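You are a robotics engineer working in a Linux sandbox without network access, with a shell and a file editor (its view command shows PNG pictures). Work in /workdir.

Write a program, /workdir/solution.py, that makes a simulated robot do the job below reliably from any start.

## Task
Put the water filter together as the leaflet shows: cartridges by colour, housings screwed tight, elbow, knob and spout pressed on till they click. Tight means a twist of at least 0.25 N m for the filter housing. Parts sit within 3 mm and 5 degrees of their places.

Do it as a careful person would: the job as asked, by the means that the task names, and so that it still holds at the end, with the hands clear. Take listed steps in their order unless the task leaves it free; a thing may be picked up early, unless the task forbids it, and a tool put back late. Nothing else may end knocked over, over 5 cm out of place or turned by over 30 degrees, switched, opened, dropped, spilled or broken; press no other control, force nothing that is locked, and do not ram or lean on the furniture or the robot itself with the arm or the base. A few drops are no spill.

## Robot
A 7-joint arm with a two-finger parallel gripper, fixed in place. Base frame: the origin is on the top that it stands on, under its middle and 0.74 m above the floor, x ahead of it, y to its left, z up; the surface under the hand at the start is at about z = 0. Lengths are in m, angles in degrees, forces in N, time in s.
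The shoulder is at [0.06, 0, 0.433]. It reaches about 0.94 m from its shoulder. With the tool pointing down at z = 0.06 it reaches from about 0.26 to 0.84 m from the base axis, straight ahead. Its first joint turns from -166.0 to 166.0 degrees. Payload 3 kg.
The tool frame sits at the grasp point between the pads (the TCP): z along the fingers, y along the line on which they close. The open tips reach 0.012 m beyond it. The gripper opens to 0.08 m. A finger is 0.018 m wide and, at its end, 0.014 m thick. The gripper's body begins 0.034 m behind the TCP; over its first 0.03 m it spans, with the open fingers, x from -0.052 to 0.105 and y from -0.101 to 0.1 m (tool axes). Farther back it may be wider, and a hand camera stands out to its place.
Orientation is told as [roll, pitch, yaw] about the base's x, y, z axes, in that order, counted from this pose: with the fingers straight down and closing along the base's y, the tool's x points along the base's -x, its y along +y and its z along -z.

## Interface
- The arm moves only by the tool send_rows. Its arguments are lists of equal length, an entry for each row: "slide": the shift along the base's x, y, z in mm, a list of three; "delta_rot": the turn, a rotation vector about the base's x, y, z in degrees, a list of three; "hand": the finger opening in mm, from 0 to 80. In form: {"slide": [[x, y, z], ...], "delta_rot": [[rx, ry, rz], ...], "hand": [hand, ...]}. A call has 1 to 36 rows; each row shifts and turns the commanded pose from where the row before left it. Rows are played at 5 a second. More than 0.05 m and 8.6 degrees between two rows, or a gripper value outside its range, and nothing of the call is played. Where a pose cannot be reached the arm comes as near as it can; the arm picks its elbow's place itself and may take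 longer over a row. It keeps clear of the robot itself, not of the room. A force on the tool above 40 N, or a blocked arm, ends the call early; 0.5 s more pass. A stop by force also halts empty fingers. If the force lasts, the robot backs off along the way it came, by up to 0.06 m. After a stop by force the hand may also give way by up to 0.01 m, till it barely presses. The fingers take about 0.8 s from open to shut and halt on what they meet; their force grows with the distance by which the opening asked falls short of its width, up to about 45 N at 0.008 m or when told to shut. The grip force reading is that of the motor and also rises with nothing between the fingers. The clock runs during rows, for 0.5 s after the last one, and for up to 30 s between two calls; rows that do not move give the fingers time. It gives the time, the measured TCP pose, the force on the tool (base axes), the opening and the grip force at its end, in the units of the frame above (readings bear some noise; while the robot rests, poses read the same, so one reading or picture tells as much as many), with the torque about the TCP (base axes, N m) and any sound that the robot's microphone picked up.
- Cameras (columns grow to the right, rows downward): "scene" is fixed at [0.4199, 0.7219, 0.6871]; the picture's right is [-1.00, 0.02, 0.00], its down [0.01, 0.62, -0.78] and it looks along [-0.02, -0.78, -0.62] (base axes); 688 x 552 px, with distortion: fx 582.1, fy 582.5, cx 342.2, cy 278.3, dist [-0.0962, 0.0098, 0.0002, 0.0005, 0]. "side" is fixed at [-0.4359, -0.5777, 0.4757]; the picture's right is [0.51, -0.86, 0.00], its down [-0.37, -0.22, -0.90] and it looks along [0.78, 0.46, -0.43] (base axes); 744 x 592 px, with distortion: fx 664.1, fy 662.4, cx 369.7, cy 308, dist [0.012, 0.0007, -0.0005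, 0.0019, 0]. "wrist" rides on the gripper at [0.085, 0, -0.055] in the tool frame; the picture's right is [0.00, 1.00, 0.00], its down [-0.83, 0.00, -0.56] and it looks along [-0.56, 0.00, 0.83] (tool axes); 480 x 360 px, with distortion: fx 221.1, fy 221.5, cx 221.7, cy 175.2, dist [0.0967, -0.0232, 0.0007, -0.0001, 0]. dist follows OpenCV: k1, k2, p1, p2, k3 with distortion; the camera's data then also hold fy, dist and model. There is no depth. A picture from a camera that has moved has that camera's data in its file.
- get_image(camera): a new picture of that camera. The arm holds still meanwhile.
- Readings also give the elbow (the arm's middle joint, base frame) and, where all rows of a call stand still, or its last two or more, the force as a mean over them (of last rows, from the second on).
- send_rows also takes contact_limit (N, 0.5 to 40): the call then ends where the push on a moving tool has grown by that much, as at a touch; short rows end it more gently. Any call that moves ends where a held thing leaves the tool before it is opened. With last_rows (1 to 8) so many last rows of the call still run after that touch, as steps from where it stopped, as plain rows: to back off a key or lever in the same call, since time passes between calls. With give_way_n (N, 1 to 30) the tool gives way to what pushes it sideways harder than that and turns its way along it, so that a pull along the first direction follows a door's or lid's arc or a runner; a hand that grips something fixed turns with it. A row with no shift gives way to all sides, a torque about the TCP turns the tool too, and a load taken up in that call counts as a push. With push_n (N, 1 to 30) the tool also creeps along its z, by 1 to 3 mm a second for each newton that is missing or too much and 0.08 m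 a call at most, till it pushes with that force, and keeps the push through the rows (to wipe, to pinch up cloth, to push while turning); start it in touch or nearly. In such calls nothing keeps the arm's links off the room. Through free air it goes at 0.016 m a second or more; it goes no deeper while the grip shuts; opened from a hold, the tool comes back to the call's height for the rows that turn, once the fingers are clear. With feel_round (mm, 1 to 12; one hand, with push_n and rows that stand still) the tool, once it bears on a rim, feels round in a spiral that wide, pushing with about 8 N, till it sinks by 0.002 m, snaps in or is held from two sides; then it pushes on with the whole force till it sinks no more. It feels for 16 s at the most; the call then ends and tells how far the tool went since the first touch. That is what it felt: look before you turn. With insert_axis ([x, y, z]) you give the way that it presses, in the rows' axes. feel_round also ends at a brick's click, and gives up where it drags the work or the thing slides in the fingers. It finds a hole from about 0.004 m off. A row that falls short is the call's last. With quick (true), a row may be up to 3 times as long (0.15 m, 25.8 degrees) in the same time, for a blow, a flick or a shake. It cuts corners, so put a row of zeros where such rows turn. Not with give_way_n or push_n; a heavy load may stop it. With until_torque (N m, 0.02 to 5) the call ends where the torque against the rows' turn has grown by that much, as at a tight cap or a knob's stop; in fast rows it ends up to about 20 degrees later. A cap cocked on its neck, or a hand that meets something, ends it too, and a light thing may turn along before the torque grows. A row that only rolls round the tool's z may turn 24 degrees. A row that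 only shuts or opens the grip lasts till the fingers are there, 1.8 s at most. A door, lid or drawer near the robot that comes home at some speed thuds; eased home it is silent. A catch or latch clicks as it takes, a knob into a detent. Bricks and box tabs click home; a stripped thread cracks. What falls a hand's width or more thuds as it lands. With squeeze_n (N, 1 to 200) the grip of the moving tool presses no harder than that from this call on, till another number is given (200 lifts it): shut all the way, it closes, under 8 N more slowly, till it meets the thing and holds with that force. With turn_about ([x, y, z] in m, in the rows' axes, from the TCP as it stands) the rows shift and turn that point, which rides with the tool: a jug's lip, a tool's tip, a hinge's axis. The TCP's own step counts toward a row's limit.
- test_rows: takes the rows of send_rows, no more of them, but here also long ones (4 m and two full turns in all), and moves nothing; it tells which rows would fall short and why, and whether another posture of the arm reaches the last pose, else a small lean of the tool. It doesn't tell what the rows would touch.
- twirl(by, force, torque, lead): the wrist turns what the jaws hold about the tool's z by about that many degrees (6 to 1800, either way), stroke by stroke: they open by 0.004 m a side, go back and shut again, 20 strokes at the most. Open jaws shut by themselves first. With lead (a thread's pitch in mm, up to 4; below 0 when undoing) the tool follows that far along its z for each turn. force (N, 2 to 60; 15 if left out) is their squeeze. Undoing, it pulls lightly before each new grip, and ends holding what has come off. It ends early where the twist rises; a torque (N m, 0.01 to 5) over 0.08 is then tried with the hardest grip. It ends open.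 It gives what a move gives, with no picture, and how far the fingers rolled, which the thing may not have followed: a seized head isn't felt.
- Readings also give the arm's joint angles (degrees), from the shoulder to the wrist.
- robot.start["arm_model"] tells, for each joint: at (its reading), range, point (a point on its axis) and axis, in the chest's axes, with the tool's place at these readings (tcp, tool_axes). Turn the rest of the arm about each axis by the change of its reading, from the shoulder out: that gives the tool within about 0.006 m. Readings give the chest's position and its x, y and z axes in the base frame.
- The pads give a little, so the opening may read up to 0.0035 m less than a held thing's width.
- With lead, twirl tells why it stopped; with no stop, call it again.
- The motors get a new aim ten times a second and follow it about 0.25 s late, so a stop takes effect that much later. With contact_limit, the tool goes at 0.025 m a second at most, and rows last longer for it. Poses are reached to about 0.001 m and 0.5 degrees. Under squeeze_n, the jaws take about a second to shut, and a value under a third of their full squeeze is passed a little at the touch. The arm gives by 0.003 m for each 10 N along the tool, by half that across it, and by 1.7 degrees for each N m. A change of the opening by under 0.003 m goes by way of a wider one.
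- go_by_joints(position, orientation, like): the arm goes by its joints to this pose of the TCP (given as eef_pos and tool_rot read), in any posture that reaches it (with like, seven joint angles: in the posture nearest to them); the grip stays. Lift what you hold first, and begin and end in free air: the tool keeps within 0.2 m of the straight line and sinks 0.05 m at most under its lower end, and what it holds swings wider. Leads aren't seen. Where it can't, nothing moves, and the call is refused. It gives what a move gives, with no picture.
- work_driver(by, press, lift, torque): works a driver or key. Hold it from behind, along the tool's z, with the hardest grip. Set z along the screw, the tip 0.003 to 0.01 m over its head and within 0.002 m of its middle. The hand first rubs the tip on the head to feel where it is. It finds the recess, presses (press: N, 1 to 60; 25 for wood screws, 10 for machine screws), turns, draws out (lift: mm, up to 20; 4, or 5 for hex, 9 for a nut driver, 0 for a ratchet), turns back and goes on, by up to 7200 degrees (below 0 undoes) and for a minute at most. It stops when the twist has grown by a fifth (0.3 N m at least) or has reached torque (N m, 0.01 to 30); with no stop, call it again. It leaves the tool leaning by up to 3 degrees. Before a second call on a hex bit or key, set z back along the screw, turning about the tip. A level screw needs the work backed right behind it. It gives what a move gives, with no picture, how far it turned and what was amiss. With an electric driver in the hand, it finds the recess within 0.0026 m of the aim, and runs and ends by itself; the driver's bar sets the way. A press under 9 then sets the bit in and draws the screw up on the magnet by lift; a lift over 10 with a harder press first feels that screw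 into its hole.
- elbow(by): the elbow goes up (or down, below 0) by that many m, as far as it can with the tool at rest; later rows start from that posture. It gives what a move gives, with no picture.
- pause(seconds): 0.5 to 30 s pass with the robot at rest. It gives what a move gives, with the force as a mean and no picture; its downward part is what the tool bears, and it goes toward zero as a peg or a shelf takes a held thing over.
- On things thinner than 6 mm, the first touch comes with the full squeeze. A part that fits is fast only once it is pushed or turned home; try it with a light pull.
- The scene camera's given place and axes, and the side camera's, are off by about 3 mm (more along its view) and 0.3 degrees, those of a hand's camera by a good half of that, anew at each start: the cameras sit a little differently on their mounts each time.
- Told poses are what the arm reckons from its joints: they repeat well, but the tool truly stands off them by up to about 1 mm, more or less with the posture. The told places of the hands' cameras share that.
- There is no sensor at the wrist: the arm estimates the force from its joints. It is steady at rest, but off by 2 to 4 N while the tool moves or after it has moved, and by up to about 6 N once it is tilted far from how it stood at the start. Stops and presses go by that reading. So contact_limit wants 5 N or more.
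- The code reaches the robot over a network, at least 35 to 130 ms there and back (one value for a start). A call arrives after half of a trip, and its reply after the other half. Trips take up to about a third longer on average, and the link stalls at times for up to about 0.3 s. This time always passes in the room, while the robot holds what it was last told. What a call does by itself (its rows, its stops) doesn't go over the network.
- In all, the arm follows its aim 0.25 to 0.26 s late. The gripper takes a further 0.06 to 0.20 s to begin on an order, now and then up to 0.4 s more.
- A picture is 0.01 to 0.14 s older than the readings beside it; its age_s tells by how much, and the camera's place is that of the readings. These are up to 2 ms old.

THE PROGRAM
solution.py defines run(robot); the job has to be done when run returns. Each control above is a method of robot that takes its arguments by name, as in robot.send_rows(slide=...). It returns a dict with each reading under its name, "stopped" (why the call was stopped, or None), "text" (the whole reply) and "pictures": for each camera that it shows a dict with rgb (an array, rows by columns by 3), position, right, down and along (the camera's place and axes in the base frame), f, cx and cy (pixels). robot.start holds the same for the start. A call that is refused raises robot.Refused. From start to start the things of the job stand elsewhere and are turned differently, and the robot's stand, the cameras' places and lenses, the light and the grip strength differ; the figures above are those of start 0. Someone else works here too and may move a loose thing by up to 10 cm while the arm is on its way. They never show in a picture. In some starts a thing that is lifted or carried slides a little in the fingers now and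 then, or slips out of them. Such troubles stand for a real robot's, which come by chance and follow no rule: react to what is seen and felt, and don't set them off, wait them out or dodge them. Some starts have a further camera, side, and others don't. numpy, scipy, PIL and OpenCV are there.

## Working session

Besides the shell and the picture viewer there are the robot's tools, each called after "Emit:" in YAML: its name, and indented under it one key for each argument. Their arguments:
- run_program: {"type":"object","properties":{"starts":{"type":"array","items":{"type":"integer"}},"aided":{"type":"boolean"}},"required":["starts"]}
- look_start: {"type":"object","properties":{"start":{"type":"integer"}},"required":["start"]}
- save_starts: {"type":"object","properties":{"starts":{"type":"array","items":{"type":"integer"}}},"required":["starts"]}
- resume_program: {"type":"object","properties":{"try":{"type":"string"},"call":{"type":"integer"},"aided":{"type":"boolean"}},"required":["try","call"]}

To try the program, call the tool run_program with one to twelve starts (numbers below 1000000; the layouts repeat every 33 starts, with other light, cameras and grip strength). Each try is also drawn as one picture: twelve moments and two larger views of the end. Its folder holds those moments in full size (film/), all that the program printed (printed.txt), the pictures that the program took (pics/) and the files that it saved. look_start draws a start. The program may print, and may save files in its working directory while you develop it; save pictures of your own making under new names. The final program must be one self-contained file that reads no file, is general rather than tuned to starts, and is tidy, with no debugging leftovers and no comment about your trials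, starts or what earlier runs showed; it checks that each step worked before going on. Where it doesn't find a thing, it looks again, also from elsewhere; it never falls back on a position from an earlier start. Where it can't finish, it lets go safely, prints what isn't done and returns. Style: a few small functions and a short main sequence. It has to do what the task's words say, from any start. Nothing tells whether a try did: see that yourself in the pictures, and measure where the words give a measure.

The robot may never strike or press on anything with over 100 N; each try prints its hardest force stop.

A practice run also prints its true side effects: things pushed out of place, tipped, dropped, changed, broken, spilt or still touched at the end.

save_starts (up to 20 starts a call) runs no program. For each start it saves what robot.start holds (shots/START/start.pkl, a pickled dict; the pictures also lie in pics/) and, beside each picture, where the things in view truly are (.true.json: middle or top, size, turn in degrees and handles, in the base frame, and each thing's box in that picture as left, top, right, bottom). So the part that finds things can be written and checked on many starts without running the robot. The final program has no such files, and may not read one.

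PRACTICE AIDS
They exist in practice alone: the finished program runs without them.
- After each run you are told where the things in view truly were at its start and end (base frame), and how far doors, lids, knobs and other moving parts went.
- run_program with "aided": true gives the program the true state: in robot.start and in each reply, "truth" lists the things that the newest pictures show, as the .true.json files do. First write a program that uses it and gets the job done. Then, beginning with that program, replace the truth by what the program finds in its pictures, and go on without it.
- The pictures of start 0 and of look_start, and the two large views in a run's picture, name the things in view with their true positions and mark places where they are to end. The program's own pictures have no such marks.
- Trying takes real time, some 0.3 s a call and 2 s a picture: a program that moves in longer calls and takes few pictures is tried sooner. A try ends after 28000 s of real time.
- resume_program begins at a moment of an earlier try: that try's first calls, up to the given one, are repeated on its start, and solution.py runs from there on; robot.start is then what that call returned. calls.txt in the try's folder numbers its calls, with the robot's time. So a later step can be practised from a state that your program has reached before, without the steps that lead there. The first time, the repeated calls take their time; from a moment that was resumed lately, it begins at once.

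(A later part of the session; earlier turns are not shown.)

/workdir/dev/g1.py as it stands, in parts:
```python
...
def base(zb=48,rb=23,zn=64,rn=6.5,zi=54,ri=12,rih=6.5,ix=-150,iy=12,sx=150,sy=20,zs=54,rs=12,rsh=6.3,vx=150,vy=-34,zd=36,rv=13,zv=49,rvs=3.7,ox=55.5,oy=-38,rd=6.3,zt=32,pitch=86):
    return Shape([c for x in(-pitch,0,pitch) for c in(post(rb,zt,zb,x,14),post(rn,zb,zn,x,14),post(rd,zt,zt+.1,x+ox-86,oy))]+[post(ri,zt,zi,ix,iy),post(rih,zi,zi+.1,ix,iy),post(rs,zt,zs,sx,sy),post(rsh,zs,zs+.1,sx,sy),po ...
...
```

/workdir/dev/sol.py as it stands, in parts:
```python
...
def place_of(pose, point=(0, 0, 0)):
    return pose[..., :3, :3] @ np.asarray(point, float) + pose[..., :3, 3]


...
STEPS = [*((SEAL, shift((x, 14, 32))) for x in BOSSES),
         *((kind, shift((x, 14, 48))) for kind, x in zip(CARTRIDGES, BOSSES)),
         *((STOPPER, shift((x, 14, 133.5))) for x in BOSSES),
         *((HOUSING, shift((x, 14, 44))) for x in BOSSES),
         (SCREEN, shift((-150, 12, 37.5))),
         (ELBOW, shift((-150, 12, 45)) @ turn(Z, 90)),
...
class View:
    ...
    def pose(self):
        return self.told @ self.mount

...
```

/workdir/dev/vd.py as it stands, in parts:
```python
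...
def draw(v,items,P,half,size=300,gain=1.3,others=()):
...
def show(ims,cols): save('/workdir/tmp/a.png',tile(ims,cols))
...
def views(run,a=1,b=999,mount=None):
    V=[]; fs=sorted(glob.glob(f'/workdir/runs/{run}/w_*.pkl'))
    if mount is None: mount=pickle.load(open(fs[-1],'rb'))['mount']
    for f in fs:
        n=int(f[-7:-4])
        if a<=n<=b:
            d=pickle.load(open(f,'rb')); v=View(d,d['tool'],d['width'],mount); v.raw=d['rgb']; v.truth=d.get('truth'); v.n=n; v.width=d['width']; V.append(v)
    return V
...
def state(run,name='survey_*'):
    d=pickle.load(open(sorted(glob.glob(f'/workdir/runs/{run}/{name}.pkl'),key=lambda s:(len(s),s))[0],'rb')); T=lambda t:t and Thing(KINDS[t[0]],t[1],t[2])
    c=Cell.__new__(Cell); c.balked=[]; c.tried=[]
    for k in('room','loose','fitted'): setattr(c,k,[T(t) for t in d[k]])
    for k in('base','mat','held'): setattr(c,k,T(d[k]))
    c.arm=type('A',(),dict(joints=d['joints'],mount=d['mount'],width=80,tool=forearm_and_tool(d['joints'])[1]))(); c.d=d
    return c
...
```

```bash
cd /workdir/runs && for s in 101 113 120 124 126 128 131; do echo "== $s"; grep -B14 -m1 "TROUBLE the housing does not sit" 023_start$s/log.txt | grep -E ">>|TROUBLE|base|send" | cut -c1-170; done
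```

```text
== 101
 830.9 #525 send 0.4 0.2 -7.8 n4 | p 369.7 -48.6 156.4 r 0 15 28 F 3 1 -3 w 51.0
 830.9 >> lower   ->  (0s)
 831.9 #526 send 0.0 0.0 0.0 n1 | p 369.6 -48.6 156.4 r 0 14 28 F 2 0 -3 w 59.1
 833.5 #527 send 18.8 10.0 82.3 n5 | p 388.1 -38.2 239.1 r 0 14 28 F 1 1 -1 w 59.1
 833.5 >> set_in  0.0 14.0 44.0 lean 0.0 yaw 0.0 -> <housing 369.3 -48.7 43.3 lean 0.3 yaw -11.4 L0.00> (1s)
 834.7 #528 send 0.0 0.0 0.0 n1 | p 388.1 -38.2 238.9 r 0 14 28 F 1 1 -1 w 80.1
 841.4 >> refit_base   ->  (0s)
 841.4    base 356.8 -43.5 -0.1 lean 0.0 yaw -111.8
 841.4 >> scrutinise  <housing 369.3 -48.7 43.3 lean 0.3 yaw -11.4 L0.00> -> <housing 368.2 -47.4 37.3 lean 0.3 yaw -4.8 L0.37>  (1s)
 841.4 >> is_seated  <housing 368.2 -47.4 37.3 lean 0.3 yaw -4.8 L0.00> 0.0 14.0 44.0 lean 0.0 yaw 0.0 -> False (0s)
 841.4 TROUBLE the housing does not sit right
== 113
 938.2 #556 send -0.1 0.2 -8.2 n5 | p 147.7 303.2 155.6 r 0 15 111 F -4 -1 -5 w 51.0 stopped in row 5: F changed by as much as was asked; the commanded pose now lies on t
 938.2 >> lower   ->  (0s)
 940.0 #557 send 0.0 0.0 0.0 n1 | p 147.7 303.2 155.6 r 0 15 111 F 1 0 -2 w 59.1
 941.5 #558 send -7.1 20.2 82.3 n5 | p 141.3 323.2 238.3 r 0 15 111 F -2 -1 -3 w 59.1
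 941.5 >> set_in  86.0 14.0 44.0 lean 0.0 yaw 0.0 -> <housing 148.2 302.7 43.1 lean 0.1 yaw -108.8 L0.00> (1s)
 942.7 #559 send 0.0 0.0 0.0 n1 | p 141.3 323.4 238.6 r 0 15 111 F -1 -1 -2 w 80.1
 949.2 >> refit_base   ->  (0s)
 949.2    base 236.1 304.1 -0.6 lean 0.0 yaw -188.9
 949.2 >> scrutinise  <housing 148.2 302.7 43.1 lean 0.1 yaw -108.8 L0.00> -> <housing 149.6 304.0 27.6 lean 0.1 yaw -113.7 L0.36>  (1s)
 949.2 >> is_seated  <housing 149.6 304.0 27.6 lean 0.1 yaw -113.7 L0.00> 86.0 14.0 44.0 lean 0.0 yaw 0.0 -> False (0s)
 949.2 TROUBLE the housing does not sit right
== 120
1070.2 #692 send 0.2 -0.1 -8.7 n5 | p 350.1 175.7 156.5 r -0 10 48 F 0 1 2 w 51.9
1070.2 >> lower   ->  (0s)
1071.2 #693 send 0.0 0.0 0.0 n1 | p 350.0 175.5 155.2 r -0 10 48 F -0 1 2 w 59.8
1072.7 #694 send 9.4 10.6 83.8 n5 | p 359.4 186.2 238.9 r -0 10 48 F 2 1 -2 w 59.8
1072.7 >> set_in  0.0 14.0 44.0 lean 0.0 yaw 0.0 -> <housing 349.4 175.0 41.8 lean 0.2 yaw -92.1 L0.00> (1s)
1073.7 #695 send 0.0 0.0 0.0 n1 | p 359.3 186.2 239.0 r -0 10 48 F 2 0 -1 w 79.7
1080.1 >> refit_base   ->  (0s)
1080.1    base 336.6 175.7 -1.2 lean 0.0 yaw -92.0
1080.1 >> scrutinise  <housing 349.4 175.0 41.8 lean 0.2 yaw -92.1 L0.00> -> <housing 349.1 175.3 37.8 lean 0.2 yaw -95.4 L0.37>  (1s)
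1080.1 >> is_seated  <housing 349.1 175.3 37.8 lean 0.2 yaw -95.4 L0.00> 0.0 14.0 44.0 lean 0.0 yaw 0.0 -> False (0s)
1080.1 TROUBLE the housing does not sit right
== 124
 790.5 >> lower   ->  (0s)
 791.8 #542 send 0.0 0.0 0.0 n1 | p 320.5 483.8 156.4 r 0 -1 33 F 1 1 -1 w 59.6
 793.4 #543 send -1.1 -0.7 85.0 n5 | p 319.6 482.6 241.3 r 0 -1 33 F 1 -1 -2 w 59.6
 793.4 >> set_in  -86.0 14.0 44.0 lean 0.0 yaw 0.0 -> <housing 321.7 483.0 46.5 lean 0.5 yaw -67.0 L0.00> (1s)
 794.6 #544 send 0.0 0.0 0.0 n1 | p 319.8 482.6 241.2 r 0 -1 33 F 0 -1 -1 w 79.6
 800.7 >> refit_base   ->  (0s)
 800.7    base 296.8 399.0 0.5 lean 0.0 yaw -97.1
 800.7 >> scrutinise  <housing 321.7 483.0 46.5 lean 0.5 yaw -67.0 L0.00> -> <housing 321.5 482.9 28.5 lean 0.5 yaw -70.6 L0.37>  (1s)
 800.7 >> is_seated  <housing 321.5 482.9 28.5 lean 0.5 yaw -70.6 L0.00> -86.0 14.0 44.0 lean 0.0 yaw 0.0 -> False (0s)
 800.7 TROUBLE the housing does not sit right
== 126
1520.4 >> lower   ->  (0s)
1522.0 #915 send 0.0 0.0 0.0 n1 | p 302.0 -205.5 156.0 r 0 9 -70 F -2 1 -0 w 59.4
1523.6 #916 send 4.3 -12.4 84.0 n5 | p 305.8 -217.6 239.4 r 0 9 -70 F 0 1 -2 w 59.4
1523.6 >> set_in  86.0 14.0 44.0 lean 0.0 yaw 0.0 -> <housing 302.5 -205.0 44.3 lean 0.4 yaw -59.4 L0.00> (1s)
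1524.8 #917 send 0.0 0.0 0.0 n1 | p 305.9 -217.7 239.5 r 0 9 -70 F 0 0 -2 w 79.9
1533.6 >> refit_base   ->  (0s)
1533.6    base 345.7 -129.9 0.0 lean 0.0 yaw -129.7
1533.6 >> scrutinise  <housing 302.5 -205.0 44.3 lean 0.4 yaw -59.4 L0.00> -> <housing 302.5 -206.4 29.3 lean 0.4 yaw -54.1 L0.35>  (1s)
1533.6 >> is_seated  <housing 302.5 -206.4 29.3 lean 0.4 yaw -54.1 L0.00> 86.0 14.0 44.0 lean 0.0 yaw 0.0 -> False (0s)
1533.6 TROUBLE the housing does not sit right
== 128
 838.9 #555 send 0.0 0.0 0.0 n1 | p 308.6 391.0 155.9 r -0 -0 76 F -2 0 0 w 59.1
 840.5 #556 send -0.6 -0.6 85.0 n5 | p 307.9 390.2 241.0 r -0 -0 76 F -1 -1 0 w 59.1
 840.5 >> set_in  0.0 14.0 44.0 lean 0.0 yaw 0.0 -> <housing 308.6 391.5 43.9 lean 0.1 yaw 75.8 L0.00> (1s)
 841.4 #557 send 0.0 0.0 0.0 n1 | p 308.0 390.2 241.0 r -0 -0 76 F -1 -1 0 w 80.1
 849.0 >> refit_base   ->  (0s)
 849.0    base 294.4 392.0 0.1 lean 0.0 yaw -93.9
 849.0 >> scrutinise  <housing 308.6 391.5 43.9 lean 0.1 yaw 75.8 L0.00> -> <housing 308.5 390.2 28.9 lean 0.1 yaw 70.2 L0.40>  (1s)
 849.0 >> is_seated  <housing 308.5 390.2 28.9 lean 0.1 yaw 70.2 L0.00> 0.0 14.0 44.0 lean 0.0 yaw 0.0 -> False (0s)
 849.0 TROUBLE the housing does not sit right
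== 131
 886.1 #555 send -0.0 -0.3 -8.1 n5 | p 324.2 155.1 156.1 r 0 10 65 F 1 2 -0 w 51.3 stopped in row 5: F changed by as much as was asked; the commanded pose now lies on the
 886.1 >> lower   ->  (0s)
 887.2 #556 send 0.0 0.0 0.0 n1 | p 323.4 154.7 156.3 r 0 10 65 F -0 1 0 w 59.5
 888.8 #557 send 6.3 13.2 83.7 n5 | p 329.7 167.5 240.0 r 0 10 65 F -0 0 -0 w 59.5
 888.8 >> set_in  0.0 14.0 44.0 lean 0.0 yaw 0.0 -> <housing 322.9 155.1 44.3 lean 0.2 yaw 5.1 L0.00> (1s)
 889.8 #558 send 0.0 0.0 0.0 n1 | p 329.8 167.2 239.5 r 0 10 65 F -1 1 -0 w 79.6
 896.4 >> refit_base   ->  (0s)
 896.4    base 310.7 151.6 0.1 lean 0.0 yaw -74.8
 896.4 >> scrutinise  <housing 322.9 155.1 44.3 lean 0.2 yaw 5.1 L0.00> -> <housing 324.9 155.7 26.3 lean 0.2 yaw 5.6 L0.28>  (1s)
 896.4 >> is_seated  <housing 324.9 155.7 26.3 lean 0.2 yaw 5.6 L0.00> 0.0 14.0 44.0 lean 0.0 yaw 0.0 -> False (0s)
 896.4 TROUBLE the housing does not sit right
```

```bash
cd /workdir/runs && for s in 101 109 110 113 115 120 124 126 128 131; do echo "== $s"; grep -E ">> scrutinise <housing" 023_start$s/log.txt | awk '$7>25' | sed 's/>> scrutinise <housing//; s/yaw [-0-9.]* //g' | cut -c1-120 | head -7; done
```

```text
== 101
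== 109
== 110
== 113
== 115
== 120
== 124
== 126
== 128
== 131
```

```bash
cd /workdir/runs && awk '$1>270 && $1<400' 023_start108/log.txt | grep -vE "view|refit_base|  base" | cut -c1-190 | head -90
```

```text
 271.6 #167 go_b dq 2 | p 296.1 -267.9 353.7 r 44 -3 164 F 1 0 -1 w 15.6
 274.3 #168 go_b dq 1 | p 319.5 -189.9 272.8 r 13 26 85 F -0 -1 0 w 15.6
 277.1 #169 go_b dq 2 | p 315.7 -109.2 207.0 r -11 20 -4 F 0 -1 1 w 15.6
 278.5 #170 go_b dq 1 | p 293.3 -58.5 108.1 r -0 20 1 F 1 0 2 w 15.6
 280.2 #173 send -20.0 -0.8 -56.6 n4 | p 274.0 -59.3 50.9 r 0 19 1 F -0 -0 1 w 15.6
 282.4 #175 send -9.1 -0.1 -23.0 n7 | p 264.9 -59.3 27.3 r -0 20 1 F -1 0 1 w 15.6
 283.8 #176 send 0.0 0.0 0.0 n1 | p 264.8 -59.3 27.3 r -0 20 1 F -1 1 1 w 5.4
 284.8 #177 send 0.0 0.0 12.0 n1 | p 263.3 -59.9 39.9 r 0 20 1 F -0 0 0 w 5.4
 286.6 #178 send 24.9 1.3 65.4 n6 | p 288.2 -58.4 105.4 r -0 20 1 F -1 -0 -1 w 5.4
 286.6 >> pick  <seal 264.5 -85.7 16.1 lean 0.4 yaw 1.2 L0.66> 1.0 26.2 11.7 lean 20.0 yaw 0.0 4.60 -21.9 14.6 4.8 166.9 -23.1 19.0 5.0  ->  (1s)
 288.8 #179 go_b dq 1 | p 336.2 74.3 119.0 r -2 20 19 F -1 -0 -0 w 5.3
 290.4 #180 go_b dq 2 | p 284.7 244.3 139.8 r -0 20 39 F 1 -1 1 w 5.3
 290.4 >> refit_held   ->  (0s)
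 290.4    held -3.6 -26.3 13.3 lean 300.5 223.2 126.2 lean 0.2 yaw 39.1
 292.3 #183 send -18.0 -15.3 -63.3 n4 | p 266.6 228.8 76.3 r -0 20 38 F 1 -0 1 w 5.3
 292.3 >> refit_held   ->  (0s)
 292.3    held -3.1 -26.1 13.0 lean 281.9 207.4 63.2 lean 0.8 yaw 38.3
 293.4 #185 send 0.3 0.1 -5.2 n1 | p 266.5 228.8 71.3 r -0 19 40 F -0 -0 1 w 5.3
 294.6 #186 send 0.4 0.0 -4.1 n3 | p 267.3 229.3 67.2 r -0 19 40 F -0 -1 2 w 5.3
 295.8 #187 send -0.4 -0.5 -4.0 n3 | p 267.4 228.6 63.6 r -0 19 40 F 1 0 2 w 5.3
 295.8 >> lower   ->  (0s)
 297.3 #188 send 0.0 0.0 0.0 n1 | p 267.3 228.5 63.5 r -0 19 40 F -1 1 -0 w 10.3
 298.9 #189 send 20.8 18.1 80.4 n5 | p 288.1 246.3 144.3 r -1 19 39 F -1 0 -1 w 10.3
 298.9 >> set_in  0.0 14.0 32.0 lean 0.0 yaw 0.0 -> <seal 283.0 207.5 50.4 lean 0.2 yaw 39.3 L0.00> (1s)
 300.3 #190 send 0.0 0.0 0.0 n1 | p 288.2 246.2 144.1 r -1 19 39 F -1 0 -1 w 80.0
 301.8 #191 go_b dq 4 | p 290.0 219.5 175.1 r -0 22 60 F 1 0 -1 w 80.0
 304.9 #193 go_b dq 2 | p 306.4 224.4 194.3 r 12 2 130 F -1 0 0 w 80.0
 307.6 #194 go_b dq 2 | p 325.8 223.0 216.1 r 0 -4 -160 F -0 0 -1 w 80.0
 308.7 #195 go_b dq 1 | p 321.4 220.7 169.5 r 0 -4 -160 F -0 1 2 w 80.0
 308.7 >> scrutinise  <seal 283.0 207.5 50.4 lean 0.2 yaw 39.3 L0.00> -> <seal 283.2 211.4 34.4 lean 10.0 yaw 4.2 L0.32>  (1s)
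 308.7 TROUBLE the seal is not where it was
 309.9 #197 send 0.0 0.0 0.0 n1 | p 321.3 220.7 169.7 r 0 -4 -160 F 0 1 2 w 80.0
 310.7 #198 send 0.0 0.0 0.0 n1 | p 321.3 220.7 169.7 r 0 -4 -160 F 0 1 2 w 80.0
 310.7 >> back_off  ->  (0s)
 312.1 #199 go_b dq 2 | p 356.8 269.8 187.6 r 0 -4 -140 F -0 -1 0 w 80.0
 314.4 #201 go_b dq 3 | p 373.1 174.7 187.6 r -0 -4 160 F -0 2 0 w 80.0
 316.4 #203 go_b dq 1 | p 296.5 265.5 170.2 r 4 -10 -130 F 2 -1 0 w 80.0
 317.9 #204 go_b dq 1 | p 213.2 327.3 158.6 r 0 -18 -60 F 1 -1 0 w 80.0
 321.3 #206 go_b dq 2 | p 289.1 175.0 212.1 r 0 -18 -160 F 0 2 0 w 80.0
 323.6 #208 go_b dq 1 | p 367.7 21.1 277.0 r 0 -18 160 F -2 2 -1 w 80.0
 323.6 >> scrutinise  <seal 118.0 113.2 16.1 lean 29.4 yaw 25.7 L0.50> -> <seal 121.7 104.0 8.0 lean 0.0 yaw -6.7 L0.16>  (1s)
 326.1 #210 go_b dq 1 | p 289.6 175.6 211.6 r 0 -18 -160 F 0 -1 0 w 80.0
 328.4 #212 go_b dq 1 | p 367.7 21.0 276.6 r 0 -18 160 F -1 2 0 w 80.0
 328.4 >> scrutinise  <seal 118.2 113.1 16.1 lean 29.2 yaw 11.2 L0.50> -> <seal 121.7 100.1 8.0 lean 0.0 yaw 3.5 L0.18>  (1s)
 330.8 #214 go_b dq 1 | p 313.8 234.2 168.8 r 0 -4 -140 F 1 -1 1 w 80.0
 333.0 #216 go_b dq 5 | p 321.2 193.9 169.6 r 0 -4 160 F 0 1 1 w 80.0
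 333.0 >> scrutinise  <seal 283.0 207.5 50.4 lean 0.2 yaw 39.3 L0.45> -> <seal 283.0 207.1 38.4 lean 10.0 yaw 5.8 L0.35>  (1s)
 333.0 >> find_parts   283.0 207.5 0.0 200  True ->  (4s)
 333.0       <spout 375.3 -207.6 14.5 lean 1.6 yaw -267.7 L0.47>
 333.0       <seal 354.6 -81.0 16.0 lean 0.0 yaw -9.6 L0.67>
 333.0       <orange cartridge 171.8 401.1 0.1 lean 0.0 yaw -2.2 L0.76>
 333.0       <black cartridge 361.9 241.5 0.1 lean 0.0 yaw -8.1 L0.79>
 333.0       <white cartridge 334.2 318.4 0.1 lean 0.0 yaw 8.5 L0.69>
 333.0       <housing 186.0 496.3 0.0 lean 0.0 yaw 10.7 L0.60>
 333.0       <housing 37.4 474.9 0.0 lean 0.0 yaw 2.5 L0.59>
 333.0       <housing 407.0 494.0 0.0 lean 0.0 yaw -1.9 L0.58>
 333.0       <stopper 371.8 -317.6 -1.1 lean 2.0 yaw -193.2 L0.62>
 333.0       <stopper 305.6 -194.2 8.0 lean 0.0 yaw 4.5 L0.62>
 333.0       <knob 228.0 -311.3 0.0 lean 0.0 yaw 0.7 L0.70>
 333.0       <stopper 246.0 -219.0 8.0 lean 0.0 yaw 5.9 L0.65>
 333.0       <screen 282.0 -308.6 0.0 lean 0.0 yaw 5.3 L0.63>
 333.0       <elbow 171.5 -270.7 16.0 lean 90.0 yaw -61.3 L0.61>
 333.0       <seal 283.0 207.1 38.4 lean 10.0 yaw 5.8 L0.35>
 333.0 >> find_again  <seal 283.0 207.5 50.4 lean 0.2 yaw 39.3 L0.00> ->  (5s)
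 335.2 #218 go_b dq 0 | p 321.2 221.0 157.2 r 0 -4 -160 F 0 -0 0 w 80.0
 337.4 #220 go_b dq 1 | p 289.5 247.7 157.7 r 0 -4 -100 F 1 -1 -0 w 80.0
 337.4 >> scrutinise  <seal 283.0 207.1 38.4 lean 10.0 yaw 5.8 L0.35> -> <seal 283.7 206.6 33.4 lean 10.0 yaw -7.7 L0.47>  (1s)
 337.4 >> is_seated  <seal 283.7 206.6 33.4 lean 10.0 yaw -7.7 L0.35> 0.0 14.0 32.0 lean 0.0 yaw 0.0 -> False (0s)
 338.9 #222 send 0.0 0.0 0.0 n1 | p 289.5 247.7 157.5 r 0 -4 -100 F 0 -1 -0 w 62.0
 342.5 #223 go_b dq 4 | p 288.6 252.5 167.5 r 2 -3 136 F 0 1 -0 w 62.0
 345.5 #224 go_b dq 9 | p 280.7 251.8 179.4 r 8 2 13 F 1 0 -1 w 62.0
 346.6 #225 go_b dq 2 | p 283.8 207.2 135.6 r 0 -0 12 F -1 -0 1 w 62.0
 348.4 #228 send -0.8 -0.5 -60.1 n4 | p 283.0 207.0 75.6 r -0 -0 12 F 0 -1 2 w 62.0
 350.6 #229 send 0.0 -0.3 -30.6 n8 | p 283.1 206.6 45.0 r 0 0 13 F -0 0 2 w 62.0
 351.9 #230 send -0.1 0.3 -0.0 n1 | p 283.1 206.5 45.1 r 0 0 13 F 0 0 2 w 56.0
 352.9 #231 send 0.0 0.0 0.0 n1 | p 283.1 206.5 45.0 r 0 0 13 F 0 0 2 w 62.0
 354.6 #232 send -0.1 0.4 85.0 n5 | p 282.4 207.0 130.3 r 0 0 13 F 0 -0 -0 w 62.0
 356.2 #233 send 0.0 0.0 0.0 n1 | p 282.5 207.0 130.0 r 0 0 13 F -0 -0 -1 w 0.0
 358.9 #234 go_b dq 2 | p 288.4 181.2 145.6 r 0 0 69 F 0 1 -1 w 0.0
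 360.6 #237 send 0.3 0.2 -60.1 n4 | p 289.4 181.2 85.5 r -0 -0 69 F -1 0 1 w 0.0
 363.2 #238 send -0.7 0.2 -27.0 n10 | p 288.2 181.4 60.1 r 0 0 69 F -0 -0 5 w 0.0
 364.9 #239 send 0.5 -0.0 85.4 n5 | p 288.6 180.7 143.6 r 0 0 69 F -1 0 -1 w 0.0
 364.9 >> coax_seal  <seal 283.0 207.0 31.5 lean 0.0 yaw -51.1 L0.35> 0.0 14.0 32.0 lean 0.0 yaw 0.0 ->  (1s)
 366.5 #240 send 0.0 0.0 0.0 n1 | p 288.7 180.7 143.6 r 0 0 69 F -1 1 -1 w 79.8
 368.1 #241 go_b dq 1 | p 290.7 247.4 191.6 r 8 -9 69 F -1 -0 -0 w 79.8
 369.7 #242 go_b dq 10 | p 291.8 224.2 175.1 r 4 1 75 F 0 1 1 w 79.8
 371.4 #243 go_b dq 1 | p 280.6 193.9 156.1 r 0 9 80 F 1 0 0 w 79.8
 373.5 #245 go_b dq 1 | p 277.9 206.3 156.4 r 0 7 30 F -1 -0 0 w 79.8
 375.1 #246 go_b dq 5 | p 270.5 211.1 156.9 r 0 9 -20 F 1 0 -0 w 79.8
 375.1 >> scrutinise  <seal 283.0 207.0 31.5 lean 0.0 yaw -51.1 L0.35> -> <seal 282.9 206.8 36.5 lean 15.0 yaw 5.5 L0.38>  (1s)
```

```bash
cd /workdir/dev && cat tl.py mv.py; python3 mv.py 023_start108 | head -30
```

```text
"""timeline of one thing: tl.py run name x y"""
import sys,glob,pickle,numpy as np
run=sys.argv[1]
D=[(int(f[-7:-4]),pickle.load(open(f,'rb'))['truth']) for f in sorted(glob.glob(f'/workdir/runs/{run}/w_*.pkl'))]
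for spec in sys.argv[2:]:
    name,*xy=spec.split(','); last=None; ln=0; print(spec,end=': ')
    for n,T in D:
        for t in T or ():
            p=np.array(t['centre'])*1000
            if name in t['name'] and (not xy or np.hypot(*(p[:2]-np.array(xy,float)))<90):
                s=np.r_[p,t['tilt'],t['yaw']]
                if last is None or np.abs(s-last).max()>2.5: print(f'[{ln}..{n}]',*s.round().astype(int),end=' | '); last=s
                ln=n
    print()
"""when did things move (by truth)"""
import sys,glob,pickle,numpy as np
for run in sys.argv[1:]:
    known=[]; print('==',run)
    for f in sorted(glob.glob(f'/workdir/runs/{run}/w_*.pkl')):
        d=pickle.load(open(f,'rb')); n=int(f[-7:-4])
        for t in d['truth'] or ():
            p=np.array(t['centre'])*1000; same=[k for k in known if k[0]==t['name']]
            k=min(same,key=lambda k:np.linalg.norm(k[1]-p),default=None)
            many=3 if t['name'] in('housing seal','cartridge stopper','filter housing') else 1
            if k is None or (np.linalg.norm(k[1]-p)>25 and len(same)<many): known.append([t['name'],p,n]); continue
            m=np.linalg.norm(k[1]-p)
            if m>1.6 and p[2]<k[1][2]+3 and (m<25 or many==1) and d['width']>75: print(f'  {t["name"]} views {k[2]}..{n} by',(p-k[1]).round(),'to',p.round(),'tilt',t.get('tilt'))
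            if m<25 or many==1: k[1:]=p,n
== 023_start108
  filter base views 38..39 by [59. 37.  0.] to [271. 199.  32.] tilt 0
```

```bash
cd /workdir/dev && python3 tl.py 023_start108 seal,300,200; grep -nE "view (5[0-9]|6[0-2])$" ../runs/023_start108/log.txt | tr '\n' ';'; python3 - <<'E'
from vd import *
V=views('023_start108',52,63)
c=state('023_start108','fit_01'); seat=c.base.pose@STEPS[1][1]
show([draw(v,[],place_of(seat,(0,0,10)),70,size=260) for v in V],6)
print([v.n for v in V])
E
```

```text
seal,300,200: [0..45] 269 257 120 4 -124 | [45..53] 298 223 131 0 -51 | [53..54] 280 207 68 0 -51 | [54..55] 333 190 44 32 -49 | [55..56] 333 192 34 0 -43 | [224..225] 333 194 34 0 -37 | [247..248] 334 200 34 0 -27 | 
226: 264.8 #165 view 50;235: 278.5 #172 view 51;237: 280.2 #174 view 52;245: 290.4 #182 view 53;251: 292.3 #184 view 54;265: 301.8 #192 view 55;269: 308.7 #196 view 56;278: 312.1 #200 view 57;280: 314.4 #202 view 58;283: 317.9 #205 view 59;285: 321.3 #207 view 60;287: 323.6 #209 view 61;290: 326.1 #211 view 62;[52, 53, 54, 55, 56, 57, 58, 59, 60, 61, 62, 63]
```

View /workdir/tmp/a.png

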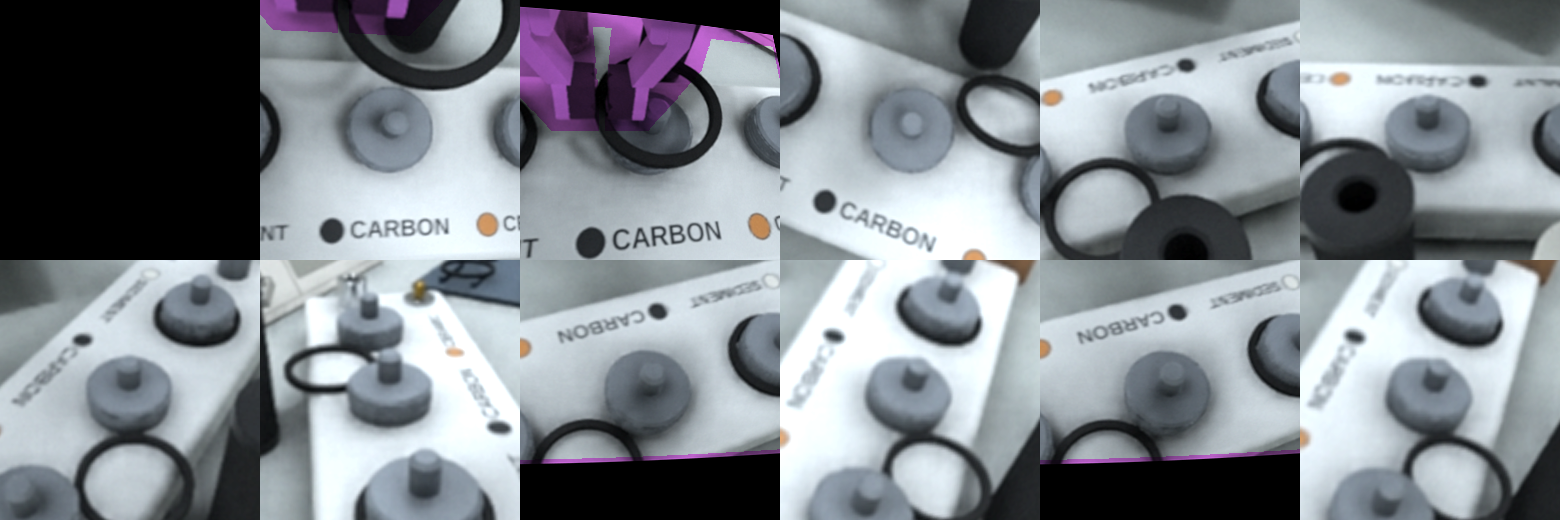

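```bash
cd /workdir/runs && F='view|refit_base|  base|refit_held|   held|^ *[0-9.]+ +<'; echo ==109; awk '$1>880 && $1<965' 023_start109/log.txt | grep -vE "$F" | cut -c1-210 | head -42; echo ==120; awk '$1>1335 && $1<1370' 023_start120/log.txt | grep -vE "$F" | cut -c1-170 | head -24
```

```text
==109
 880.3 #547 send -0.3 -0.0 -59.7 n3 | p 320.2 169.1 176.2 r 0 0 81 F -0 1 0 w 62.7
 882.3 #548 send -0.1 -0.1 -25.3 n7 | p 320.2 168.7 150.7 r 0 0 82 F 1 -0 0 w 62.7
 912.1 #549 twir {'by': 1500, 'force': 30, 'torque': 0.42, 'lead': 2.7} | p 319.5 157.2 146.1 r 0 0 -108 F -1 -5 1 w 50.9 stopped: F passed its limit at 40 N (the readings are from after the stop);  fingers rol
 913.8 #550 send -0.1 0.0 42.0 n3 | p 318.8 157.9 188.0 r -0 0 -108 F 1 0 -1 w 50.5
 915.0 #551 send 0.0 0.0 0.0 n1 | p 318.8 157.8 188.0 r -0 -0 -108 F 1 0 -1 w 9.5
 916.7 #552 send -0.0 -0.0 -20.0 n10 | p 319.5 158.2 181.7 r 0 0 -108 F 1 1 1 w 9.5 stopped in row 5: F changed by as much as was asked; the commanded pose now lies on the row's line, as far along as the tool g
 917.9 #553 send 0.0 0.0 55.0 n3 | p 319.1 157.8 236.5 r 0 0 -108 F 0 0 -0 w 9.5
 919.3 #554 send 0.0 0.0 0.0 n1 | p 319.2 157.8 236.2 r 0 -0 -108 F 1 0 -0 w 80.2
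 919.3 TROUBLE there is no free way for the arm
 926.0 #555 send 0.0 0.0 0.0 n1 | p 319.2 157.8 236.2 r 0 -0 -108 F 0 0 -0 w 80.2
 926.8 #556 send 0.0 0.0 0.0 n1 | p 319.2 157.8 236.2 r 0 -0 -108 F 0 0 -0 w 80.2
 926.8 >> back_off  ->  (0s)
 927.9 #557 send 0.0 0.0 0.0 n1 | p 319.2 157.8 236.2 r 0 -0 -108 F 1 0 -0 w 63.1
 927.9 TROUBLE there is no free way for the arm
 936.1 #558 send 0.0 0.0 0.0 n1 | p 319.2 157.8 236.2 r 0 -0 -108 F 0 -0 0 w 63.1
 936.9 #559 send 0.0 0.0 0.0 n1 | p 319.2 157.8 236.2 r 0 -0 -108 F 1 -0 -0 w 63.1
 936.9 >> back_off  ->  (0s)
 936.9 TROUBLE there is no free way for the arm
 945.4 #560 send 0.0 0.0 0.0 n1 | p 319.2 157.8 236.2 r 0 -0 -108 F 1 0 -0 w 63.1
 946.2 #561 send 0.0 0.0 0.0 n1 | p 319.2 157.8 236.2 r 0 -0 -108 F 1 -0 -0 w 63.1
 946.2 >> back_off  ->  (0s)
 947.2 #562 send 0.0 0.0 0.0 n1 | p 319.2 157.8 236.2 r 0 -0 -108 F 1 0 -0 w 80.2
 952.8 #563 go_b dq 8 | p 86.0 295.8 252.7 r -43 34 -42 F -1 2 -2 w 80.2
 954.7 #564 go_b dq 4 | p 30.8 276.1 529.4 r 20 42 69 F -2 2 -1 w 80.2
 954.7 REFUSED go_by_joints it found no way there; nothing moved
 954.7 TROUBLE go_by_joints was refused: it found no way there; nothing moved
 955.7 #566 send 0.0 0.0 0.0 n1 | p 30.8 276.0 529.8 r 20 42 68 F -2 2 -1 w 80.2
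 956.5 #567 send 0.0 0.0 0.0 n1 | p 30.8 276.0 529.8 r 20 42 68 F -2 3 -1 w 80.2
 956.5 >> back_off  ->  (0s)
 957.8 #568 send 0.0 0.0 0.0 n1 | p 30.8 276.0 529.8 r 20 42 68 F -2 3 -1 w 63.1
 960.7 #569 go_b dq 1 | p 203.0 294.2 352.1 r 20 4 94 F -0 2 0 w 63.1
 963.1 #570 go_b dq 0 | p 319.7 169.2 234.5 r 0 0 141 F 0 1 0 w 63.1
 963.1 TROUBLE the base is not where it was
 964.2 #573 send 0.0 0.0 0.0 n1 | p 319.7 169.1 234.4 r 0 0 141 F -0 1 0 w 63.1
==120
1351.9 #780 twir {'by': 1500, 'force': 30, 'torque': 0.42, 'lead': 2.7} | p 316.7 82.3 141.0 r -0 -1 -85 F 0 1 0 w 65.1 fingers rolled: 1082.0 strokes: 8 stopped: the twi
1353.8 #781 send -0.0 0.8 42.0 n3 | p 317.1 83.4 183.3 r -0 -1 -85 F 0 0 -0 w 65.1
1355.2 #782 send 0.0 0.0 0.0 n1 | p 317.0 83.5 183.1 r -0 -1 -85 F 1 0 0 w 10.0
1356.6 #783 send -0.0 -0.5 -20.0 n10 | p 317.7 83.3 178.0 r -0 -1 -85 F -0 1 2 w 10.0 stopped in row 5: F changed by as much as was asked; the commanded pose now lies on 
1357.8 #784 send 0.1 1.3 55.0 n3 | p 316.6 84.5 232.8 r -0 -1 -85 F 2 0 -2 w 10.0
1359.2 #785 send 0.0 0.0 0.0 n1 | p 316.7 84.6 232.7 r -0 -1 -85 F 2 -0 -1 w 79.7
1359.2 TROUBLE there is no free way for the arm
1367.6 #786 send 0.0 0.0 0.0 n1 | p 316.7 84.6 232.7 r -0 -1 -85 F 1 -0 -2 w 79.7
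1368.3 #787 send 0.0 0.0 0.0 n1 | p 316.7 84.6 232.7 r -0 -1 -85 F 2 0 -2 w 79.7
1368.3 >> back_off  ->  (0s)
1369.3 #788 send 0.0 0.0 0.0 n1 | p 316.7 84.6 232.6 r -0 -1 -85 F 2 -0 -2 w 62.7
1369.3 TROUBLE there is no free way for the arm
```

```bash
cd /workdir/runs && grep -h "twir" 023_start*/log.txt | sed "s/{'by.*2.7}//" | cut -c1-330 | awk '{print}' | sed 's/(the readings are from after the stop);//' | cut -c1-250; awk '$1>1315 && $1<1352' 023_start120/log.txt | grep -vE "view|refit_base" | cut -c1-150 | tail -8
```

```text
 754.2 #485 twir  | p 402.1 30.9 143.1 r 0 0 -143 F 1 1 -2 w 66.0 fingers rolled: 1090.0 strokes: 7
 775.1 #486 twir  | p 402.3 31.3 143.0 r 0 -0 34 F 1 2 -2 w 65.1 fingers rolled: 1.0 strokes: 2 stopped: the twist at the wrist rose to the torque asked for
 938.4 #557 twir  | p 354.4 -54.9 139.9 r -0 1 -163 F 0 1 -1 w 65.1 fingers rolled: 1090.0 strokes: 7
 959.6 #558 twir  | p 354.2 -55.3 140.0 r 0 -1 6 F 1 -1 -1 w 65.1 fingers rolled: 10.0 strokes: 2 stopped: the twist at the wrist rose to the torque asked for
1112.3 #645 twir  | p 354.6 -55.0 145.3 r 0 0 -7 F 1 1 -2 w 66.9 fingers rolled: 1.0 strokes: 2 stopped: the twist at the wrist rose to the torque asked for
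1371.0 #774 twir  | p 304.9 -124.2 145.5 r -1 -0 -177 F 1 1 -4 w 65.1 fingers rolled: 1070.0 strokes: 7
1392.6 #775 twir  | p 305.4 -124.1 145.6 r 0 0 -14 F 1 1 -2 w 65.1 fingers rolled: 11.0 strokes: 2 stopped: the twist at the wrist rose to the torque asked for
 786.8 #497 twir  | p 291.2 249.9 145.3 r -0 -0 -101 F -1 0 0 w 66.1 fingers rolled: 1090.0 strokes: 7
 807.2 #498 twir  | p 290.8 250.6 144.7 r 0 0 78 F 1 1 -1 w 65.0 fingers rolled: 1.0 strokes: 2 stopped: the twist at the wrist rose to the torque asked for
 912.1 #549 twir  | p 319.5 157.2 146.1 r 0 0 -108 F -1 -5 1 w 50.9 stopped: F passed its limit at 40 N   fingers rolled: 511.0 strokes: 4
1089.9 #651 twir  | p 321.9 150.7 146.9 r 0 1 155 F -0 1 -14 w 51.3 stopped: F passed its limit at 40 N   fingers rolled: 21.0 strokes: 1
1175.0 #677 twir  | p 318.1 144.2 142.1 r 0 0 69 F 0 -0 1 w 66.5 fingers rolled: 538.0 strokes: 6 stopped: the twist at the wrist rose to the torque asked for
 959.5 #607 twir  | p 298.5 367.5 144.2 r -0 0 -23 F 1 -0 0 w 65.7 fingers rolled: 1051.0 strokes: 8 stopped: the twist at the wrist rose to the torque asked for
1097.8 #659 twir  | p 317.5 282.8 143.1 r -0 0 -98 F 1 1 1 w 65.0 fingers rolled: 1100.0 strokes: 7
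1118.2 #660 twir  | p 317.6 282.9 142.7 r 0 0 81 F 2 0 0 w 65.0 fingers rolled: 1.0 strokes: 2 stopped: the twist at the wrist rose to the torque asked for
1271.4 #714 twir  | p 335.4 198.0 143.2 r 0 -0 -59 F 2 -0 2 w 66.1 fingers rolled: 1042.0 strokes: 8 stopped: the twist at the wrist rose to the torque asked for
 720.1 #464 twir  | p 316.7 277.0 142.0 r 0 -0 -40 F -1 0 -2 w 66.3 fingers rolled: 1042.0 strokes: 8 stopped: the twist at the wrist rose to the torque asked for
 862.1 #518 twir  | p 233.0 290.7 145.3 r 0 0 -90 F -2 -0 -2 w 65.1 fingers rolled: 1080.0 strokes: 7
 883.3 #519 twir  | p 233.0 292.3 144.9 r 0 -0 78 F -1 -2 -0 w 65.1 fingers rolled: 2.0 strokes: 2 stopped: the twist at the wrist rose to the torque asked for
1102.5 #619 twir  | p 142.8 293.3 140.1 r 0 -0 -18 F -1 -1 -2 w 66.0 fingers rolled: 1041.0 strokes: 8 stopped: the twist at the wrist rose to the torque asked for
 935.6 #618 twir  | p 190.5 311.3 144.9 r -0 -1 -83 F 2 -2 1 w 66.5 fingers rolled: 1080.0 strokes: 7
 955.7 #619 twir  | p 190.5 311.9 145.8 r 0 0 91 F 2 -1 0 w 65.8 fingers rolled: 1.0 strokes: 2 stopped: the twist at the wrist rose to the torque asked for
1096.3 #671 twir  | p 273.3 293.4 144.8 r -0 -1 -31 F 1 -1 1 w 66.1 fingers rolled: 1052.0 strokes: 8 stopped: the twist at the wrist rose to the torque asked for
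1241.0 #724 twir  | p 356.9 274.8 144.3 r -0 -0 -58 F 0 -1 2 w 66.1 fingers rolled: 1066.0 strokes: 8 stopped: the twist at the wrist rose to the torque asked for
 992.0 #650 twir  | p 353.4 261.6 141.1 r 0 -0 -102 F 0 -1 1 w 65.8 fingers rolled: 1080.0 strokes: 7
1013.2 #651 twir  | p 353.6 261.3 140.5 r 0 0 73 F -1 0 -1 w 66.3 fingers rolled: 1.0 strokes: 2 stopped: the twist at the wrist rose to the torque asked for
1181.0 #725 twir  | p 350.1 176.4 142.9 r 0 -0 -123 F 2 1 -2 w 65.6 fingers rolled: 1090.0 strokes: 7
1201.9 #726 twir  | p 350.5 175.9 143.3 r 0 -0 50 F 0 1 0 w 66.1 fingers rolled: 1.0 strokes: 2 stopped: the twist at the wrist rose to the torque asked for
1351.9 #780 twir  | p 316.7 82.3 141.0 r -0 -1 -85 F 0 1 0 w 65.1 fingers rolled: 1082.0 strokes: 8 stopped: the twist at the wrist rose to the torque asked for
 905.6 #576 twir  | p 320.6 483.2 141.9 r 0 1 -77 F 0 0 -2 w 66.0 fingers rolled: 1070.0 strokes: 7
 926.5 #577 twir  | p 321.1 483.5 141.8 r 0 -0 74 F 1 0 -0 w 66.0 fingers rolled: 17.0 strokes: 2 stopped: the twist at the wrist rose to the torque asked for
 968.7 #600 twir  | p 320.7 483.2 146.9 r 0 0 118 F 1 1 -0 w 66.0 fingers rolled: 1.0 strokes: 2 stopped: the twist at the wrist rose to the torque asked for
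1011.2 #623 twir  | p 320.5 483.0 147.3 r 0 -0 62 F -0 0 1 w 66.0 fingers rolled: 0.0 strokes: 2 stopped: the twist at the wrist rose to the torque asked for
1158.9 #712 twir  | p 319.1 483.3 146.3 r 0 0 152 F -0 1 -1 w 66.0 fingers rolled: 1.0 strokes: 2 stopped: the twist at the wrist rose to the torque asked for
1201.9 #734 twir  | p 322.2 483.5 147.0 r 0 -0 30 F 0 1 0 w 66.0 fingers rolled: 1.0 strokes: 2 stopped: the twist at the wrist rose to the torque asked for
1245.3 #757 twir  | p 320.4 482.5 146.7 r -0 -0 -176 F 1 1 -2 w 66.0 fingers rolled: 0.0 strokes: 2 stopped: the twist at the wrist rose to the torque asked for
1294.3 #820 twir  | p 412.2 -71.5 143.6 r 0 -0 -160 F -3 1 -0 w 65.3 fingers rolled: 1080.0 strokes: 7
1314.7 #821 twir  | p 412.0 -71.5 143.5 r 0 1 14 F -1 0 0 w 66.0 fingers rolled: 1.0 strokes: 2 stopped: the twist at the wrist rose to the torque asked for
1462.4 #875 twir  | p 358.2 -136.5 146.1 r 0 -0 -125 F -2 1 0 w 66.3 fingers rolled: 1066.0 strokes: 8 stopped: the twist at the wrist rose to the torque asked for
1665.1 #974 twir  | p 279.4 -197.4 146.9 r -0 -0 168 F -3 0 -1 w 66.7 fingers rolled: 1080.0 strokes: 7
1685.3 #975 twir  | p 278.8 -195.4 146.9 r 0 0 -16 F -3 1 -1 w 66.0 fingers rolled: 1.0 strokes: 2 stopped: the twist at the wrist rose to the torque asked for
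 739.6 #485 twir  | p 314.5 478.2 143.8 r 0 1 -14 F -1 -1 1 w 66.1 fingers rolled: 1042.0 strokes: 8 stopped: the twist at the wrist rose to the torque asked for
 956.6 #588 twir  | p 308.5 392.0 144.2 r -0 -0 -24 F -1 -1 1 w 66.1 fingers rolled: 1041.0 strokes: 8 stopped: the twist at the wrist rose to the torque asked for
 994.4 #610 twir  | p 308.6 391.6 146.0 r 0 -0 75 F -4 -1 1 w 66.6 fingers rolled: 0.0 strokes: 2 stopped: the twist at the wrist rose to the torque asked for
1139.2 #663 twir  | p 301.5 305.1 144.1 r -0 0 -32 F -2 -0 1 w 66.1 fingers rolled: 1051.0 strokes: 8 stopped: the twist at the wrist rose to the torque asked for
 812.3 #517 twir  | p 303.2 239.8 143.9 r 0 1 -106 F 0 2 1 w 66.0 fingers rolled: 1080.0 strokes: 7
 833.6 #518 twir  | p 302.9 239.8 144.1 r -0 -0 64 F -1 1 -1 w 64.9 fingers rolled: 1.0 strokes: 2 stopped: the twist at the wrist rose to the torque asked for
1351.9 #780 twir {'by': 1500, 'force': 30, 'torque': 0.42, 'lead': 2.7} | p 316.7 82.3 141.0 r -0 -1 -85 F 0 1 0 w 65.1 fingers rolled: 1082.0 strokes
```

```bash
cd /workdir/runs && ls 023_start101 | grep -v "^w_" | tr '\n' ' '; sed -n 1,3p 023_start101/calls.txt | cut -c1-300; for s in 101 108 109 113; do echo == $s; grep -B3 REFUSED 023_start$s/log.txt | cut -c1-150; done; echo ==128; awk '$1>1318 && $1<1350' 023_start128/log.txt | grep -vE "view|refit_base" | cut -c1-170 | tail -12
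```

```text
calls.txt film film.png fit_01.pkl fit_02.pkl fit_03.pkl fit_04.pkl fit_05.pkl fit_06.pkl fit_07.pkl fit_08.pkl fit_09.pkl fit_10.pkl fit_11.pkl fit_12.pkl fit_13.pkl fit_14.pkl fit_15.pkl fit_16.pkl log.txt pics printed.txt solution.py survey_636.pkl survey_765.pkl survey_79.pkl 1 2.8 s go_by_joints
2 4.7 s go_by_joints
3 4.8 s get_image
== 101
1190.7    TRUE lter base 345 -47 32 sing seal 408 13 34 cartridge 407 14 96 e stopper 304 -124 146 sing seal 356 -56 34 cartridge 356 -55 96 e stopper
1192.1 #697 send 0.0 0.0 0.0 n1 | p 316.4 -191.0 211.6 r 0 -18 100 F 0 -0 -1 w 62.7
1194.6 #698 go_b dq 0 | p 289.0 -200.1 285.0 r 7 -1 85 F 0 -0 -2 w 62.7
1194.6 REFUSED go_by_joints it found no way there; nothing moved
--
1196.4 #701 send 0.0 0.0 0.0 n1 | p 289.0 -200.2 284.9 r 7 -1 85 F 0 -0 -2 w 62.7
1196.4 >> back_off  ->  (0s)
1199.5 #702 go_b dq 4 | p 295.8 -256.1 267.9 r -2 11 31 F 0 2 -1 w 62.7
1199.5 REFUSED go_by_joints it found no way there; nothing moved
--
1200.5 #704 send 0.0 0.0 0.0 n1 | p 295.8 -256.0 268.0 r -2 11 31 F 0 2 -1 w 62.7
1201.3 #705 send 0.0 0.0 0.0 n1 | p 295.8 -256.0 268.0 r -2 11 31 F 0 2 -1 w 62.7
1201.3 >> back_off  ->  (0s)
1201.3 REFUSED go_by_joints it found no way there; nothing moved
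== 108
 686.9 #444 go_b dq 10 | p 274.8 249.6 187.6 r 0 -4 -160 F 1 -0 0 w 80.0
 686.9 #445 view 139
 689.1 #446 go_b dq 11 | p 121.0 322.8 187.9 r 0 -4 -130 F 2 1 0 w 80.0
 689.1 REFUSED go_by_joints it found no way there; nothing moved
== 109
 947.2 #562 send 0.0 0.0 0.0 n1 | p 319.2 157.8 236.2 r 0 -0 -108 F 1 0 -0 w 80.2
 952.8 #563 go_b dq 8 | p 86.0 295.8 252.7 r -43 34 -42 F -1 2 -2 w 80.2
 954.7 #564 go_b dq 4 | p 30.8 276.1 529.4 r 20 42 69 F -2 2 -1 w 80.2
 954.7 REFUSED go_by_joints it found no way there; nothing moved
== 113
1431.3 #850 view 218
1433.2 #851 go_b dq 0 | p 351.4 296.0 392.5 r -1 -4 -159 F -3 0 -3 w 80.1
1434.7 #852 go_b dq 1 | p 145.6 381.0 276.8 r -0 -4 -130 F -1 -1 -0 w 80.1
1434.7 REFUSED go_by_joints it found no way there; nothing moved
==128
1335.4 >> lower   ->  (0s)
1336.2 #801 send 0.0 0.0 0.0 n1 | p 249.2 244.7 55.3 r -0 6 -174 F -6 2 5 w 26.6
1336.2 >> press  1 ->  (0s)
1337.6 #802 send 0.0 0.0 0.0 n1 | p 249.3 244.7 55.3 r -0 5 -174 F -2 -2 1 w 34.7
1339.1 #803 send -7.9 -1.1 84.6 n5 | p 241.2 242.7 138.9 r 0 6 -174 F -1 -1 -1 w 34.7
1339.1 >> set_in  150.0 -34.0 35.5 lean 0.0 yaw 0.0 -> <knob 248.9 244.1 35.1 lean 0.4 yaw -124.3 L0.00> (1s)
1340.3 #804 send 0.0 0.0 0.0 n1 | p 241.3 242.7 138.8 r 0 6 -174 F -1 -1 -1 w 80.1
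1340.3 TROUBLE there is no free way for the arm
1346.9 #805 send 0.0 0.0 0.0 n1 | p 241.3 242.7 138.8 r 0 6 -174 F -1 -2 -1 w 80.1
1349.3 #806 send -4.4 -0.3 43.8 n9 | p 236.9 242.4 182.3 r 0 6 -174 F -1 -2 -1 w 80.1
1349.3 >> back_off  ->  (0s)
1349.3 TROUBLE there is no free way for the arm
```

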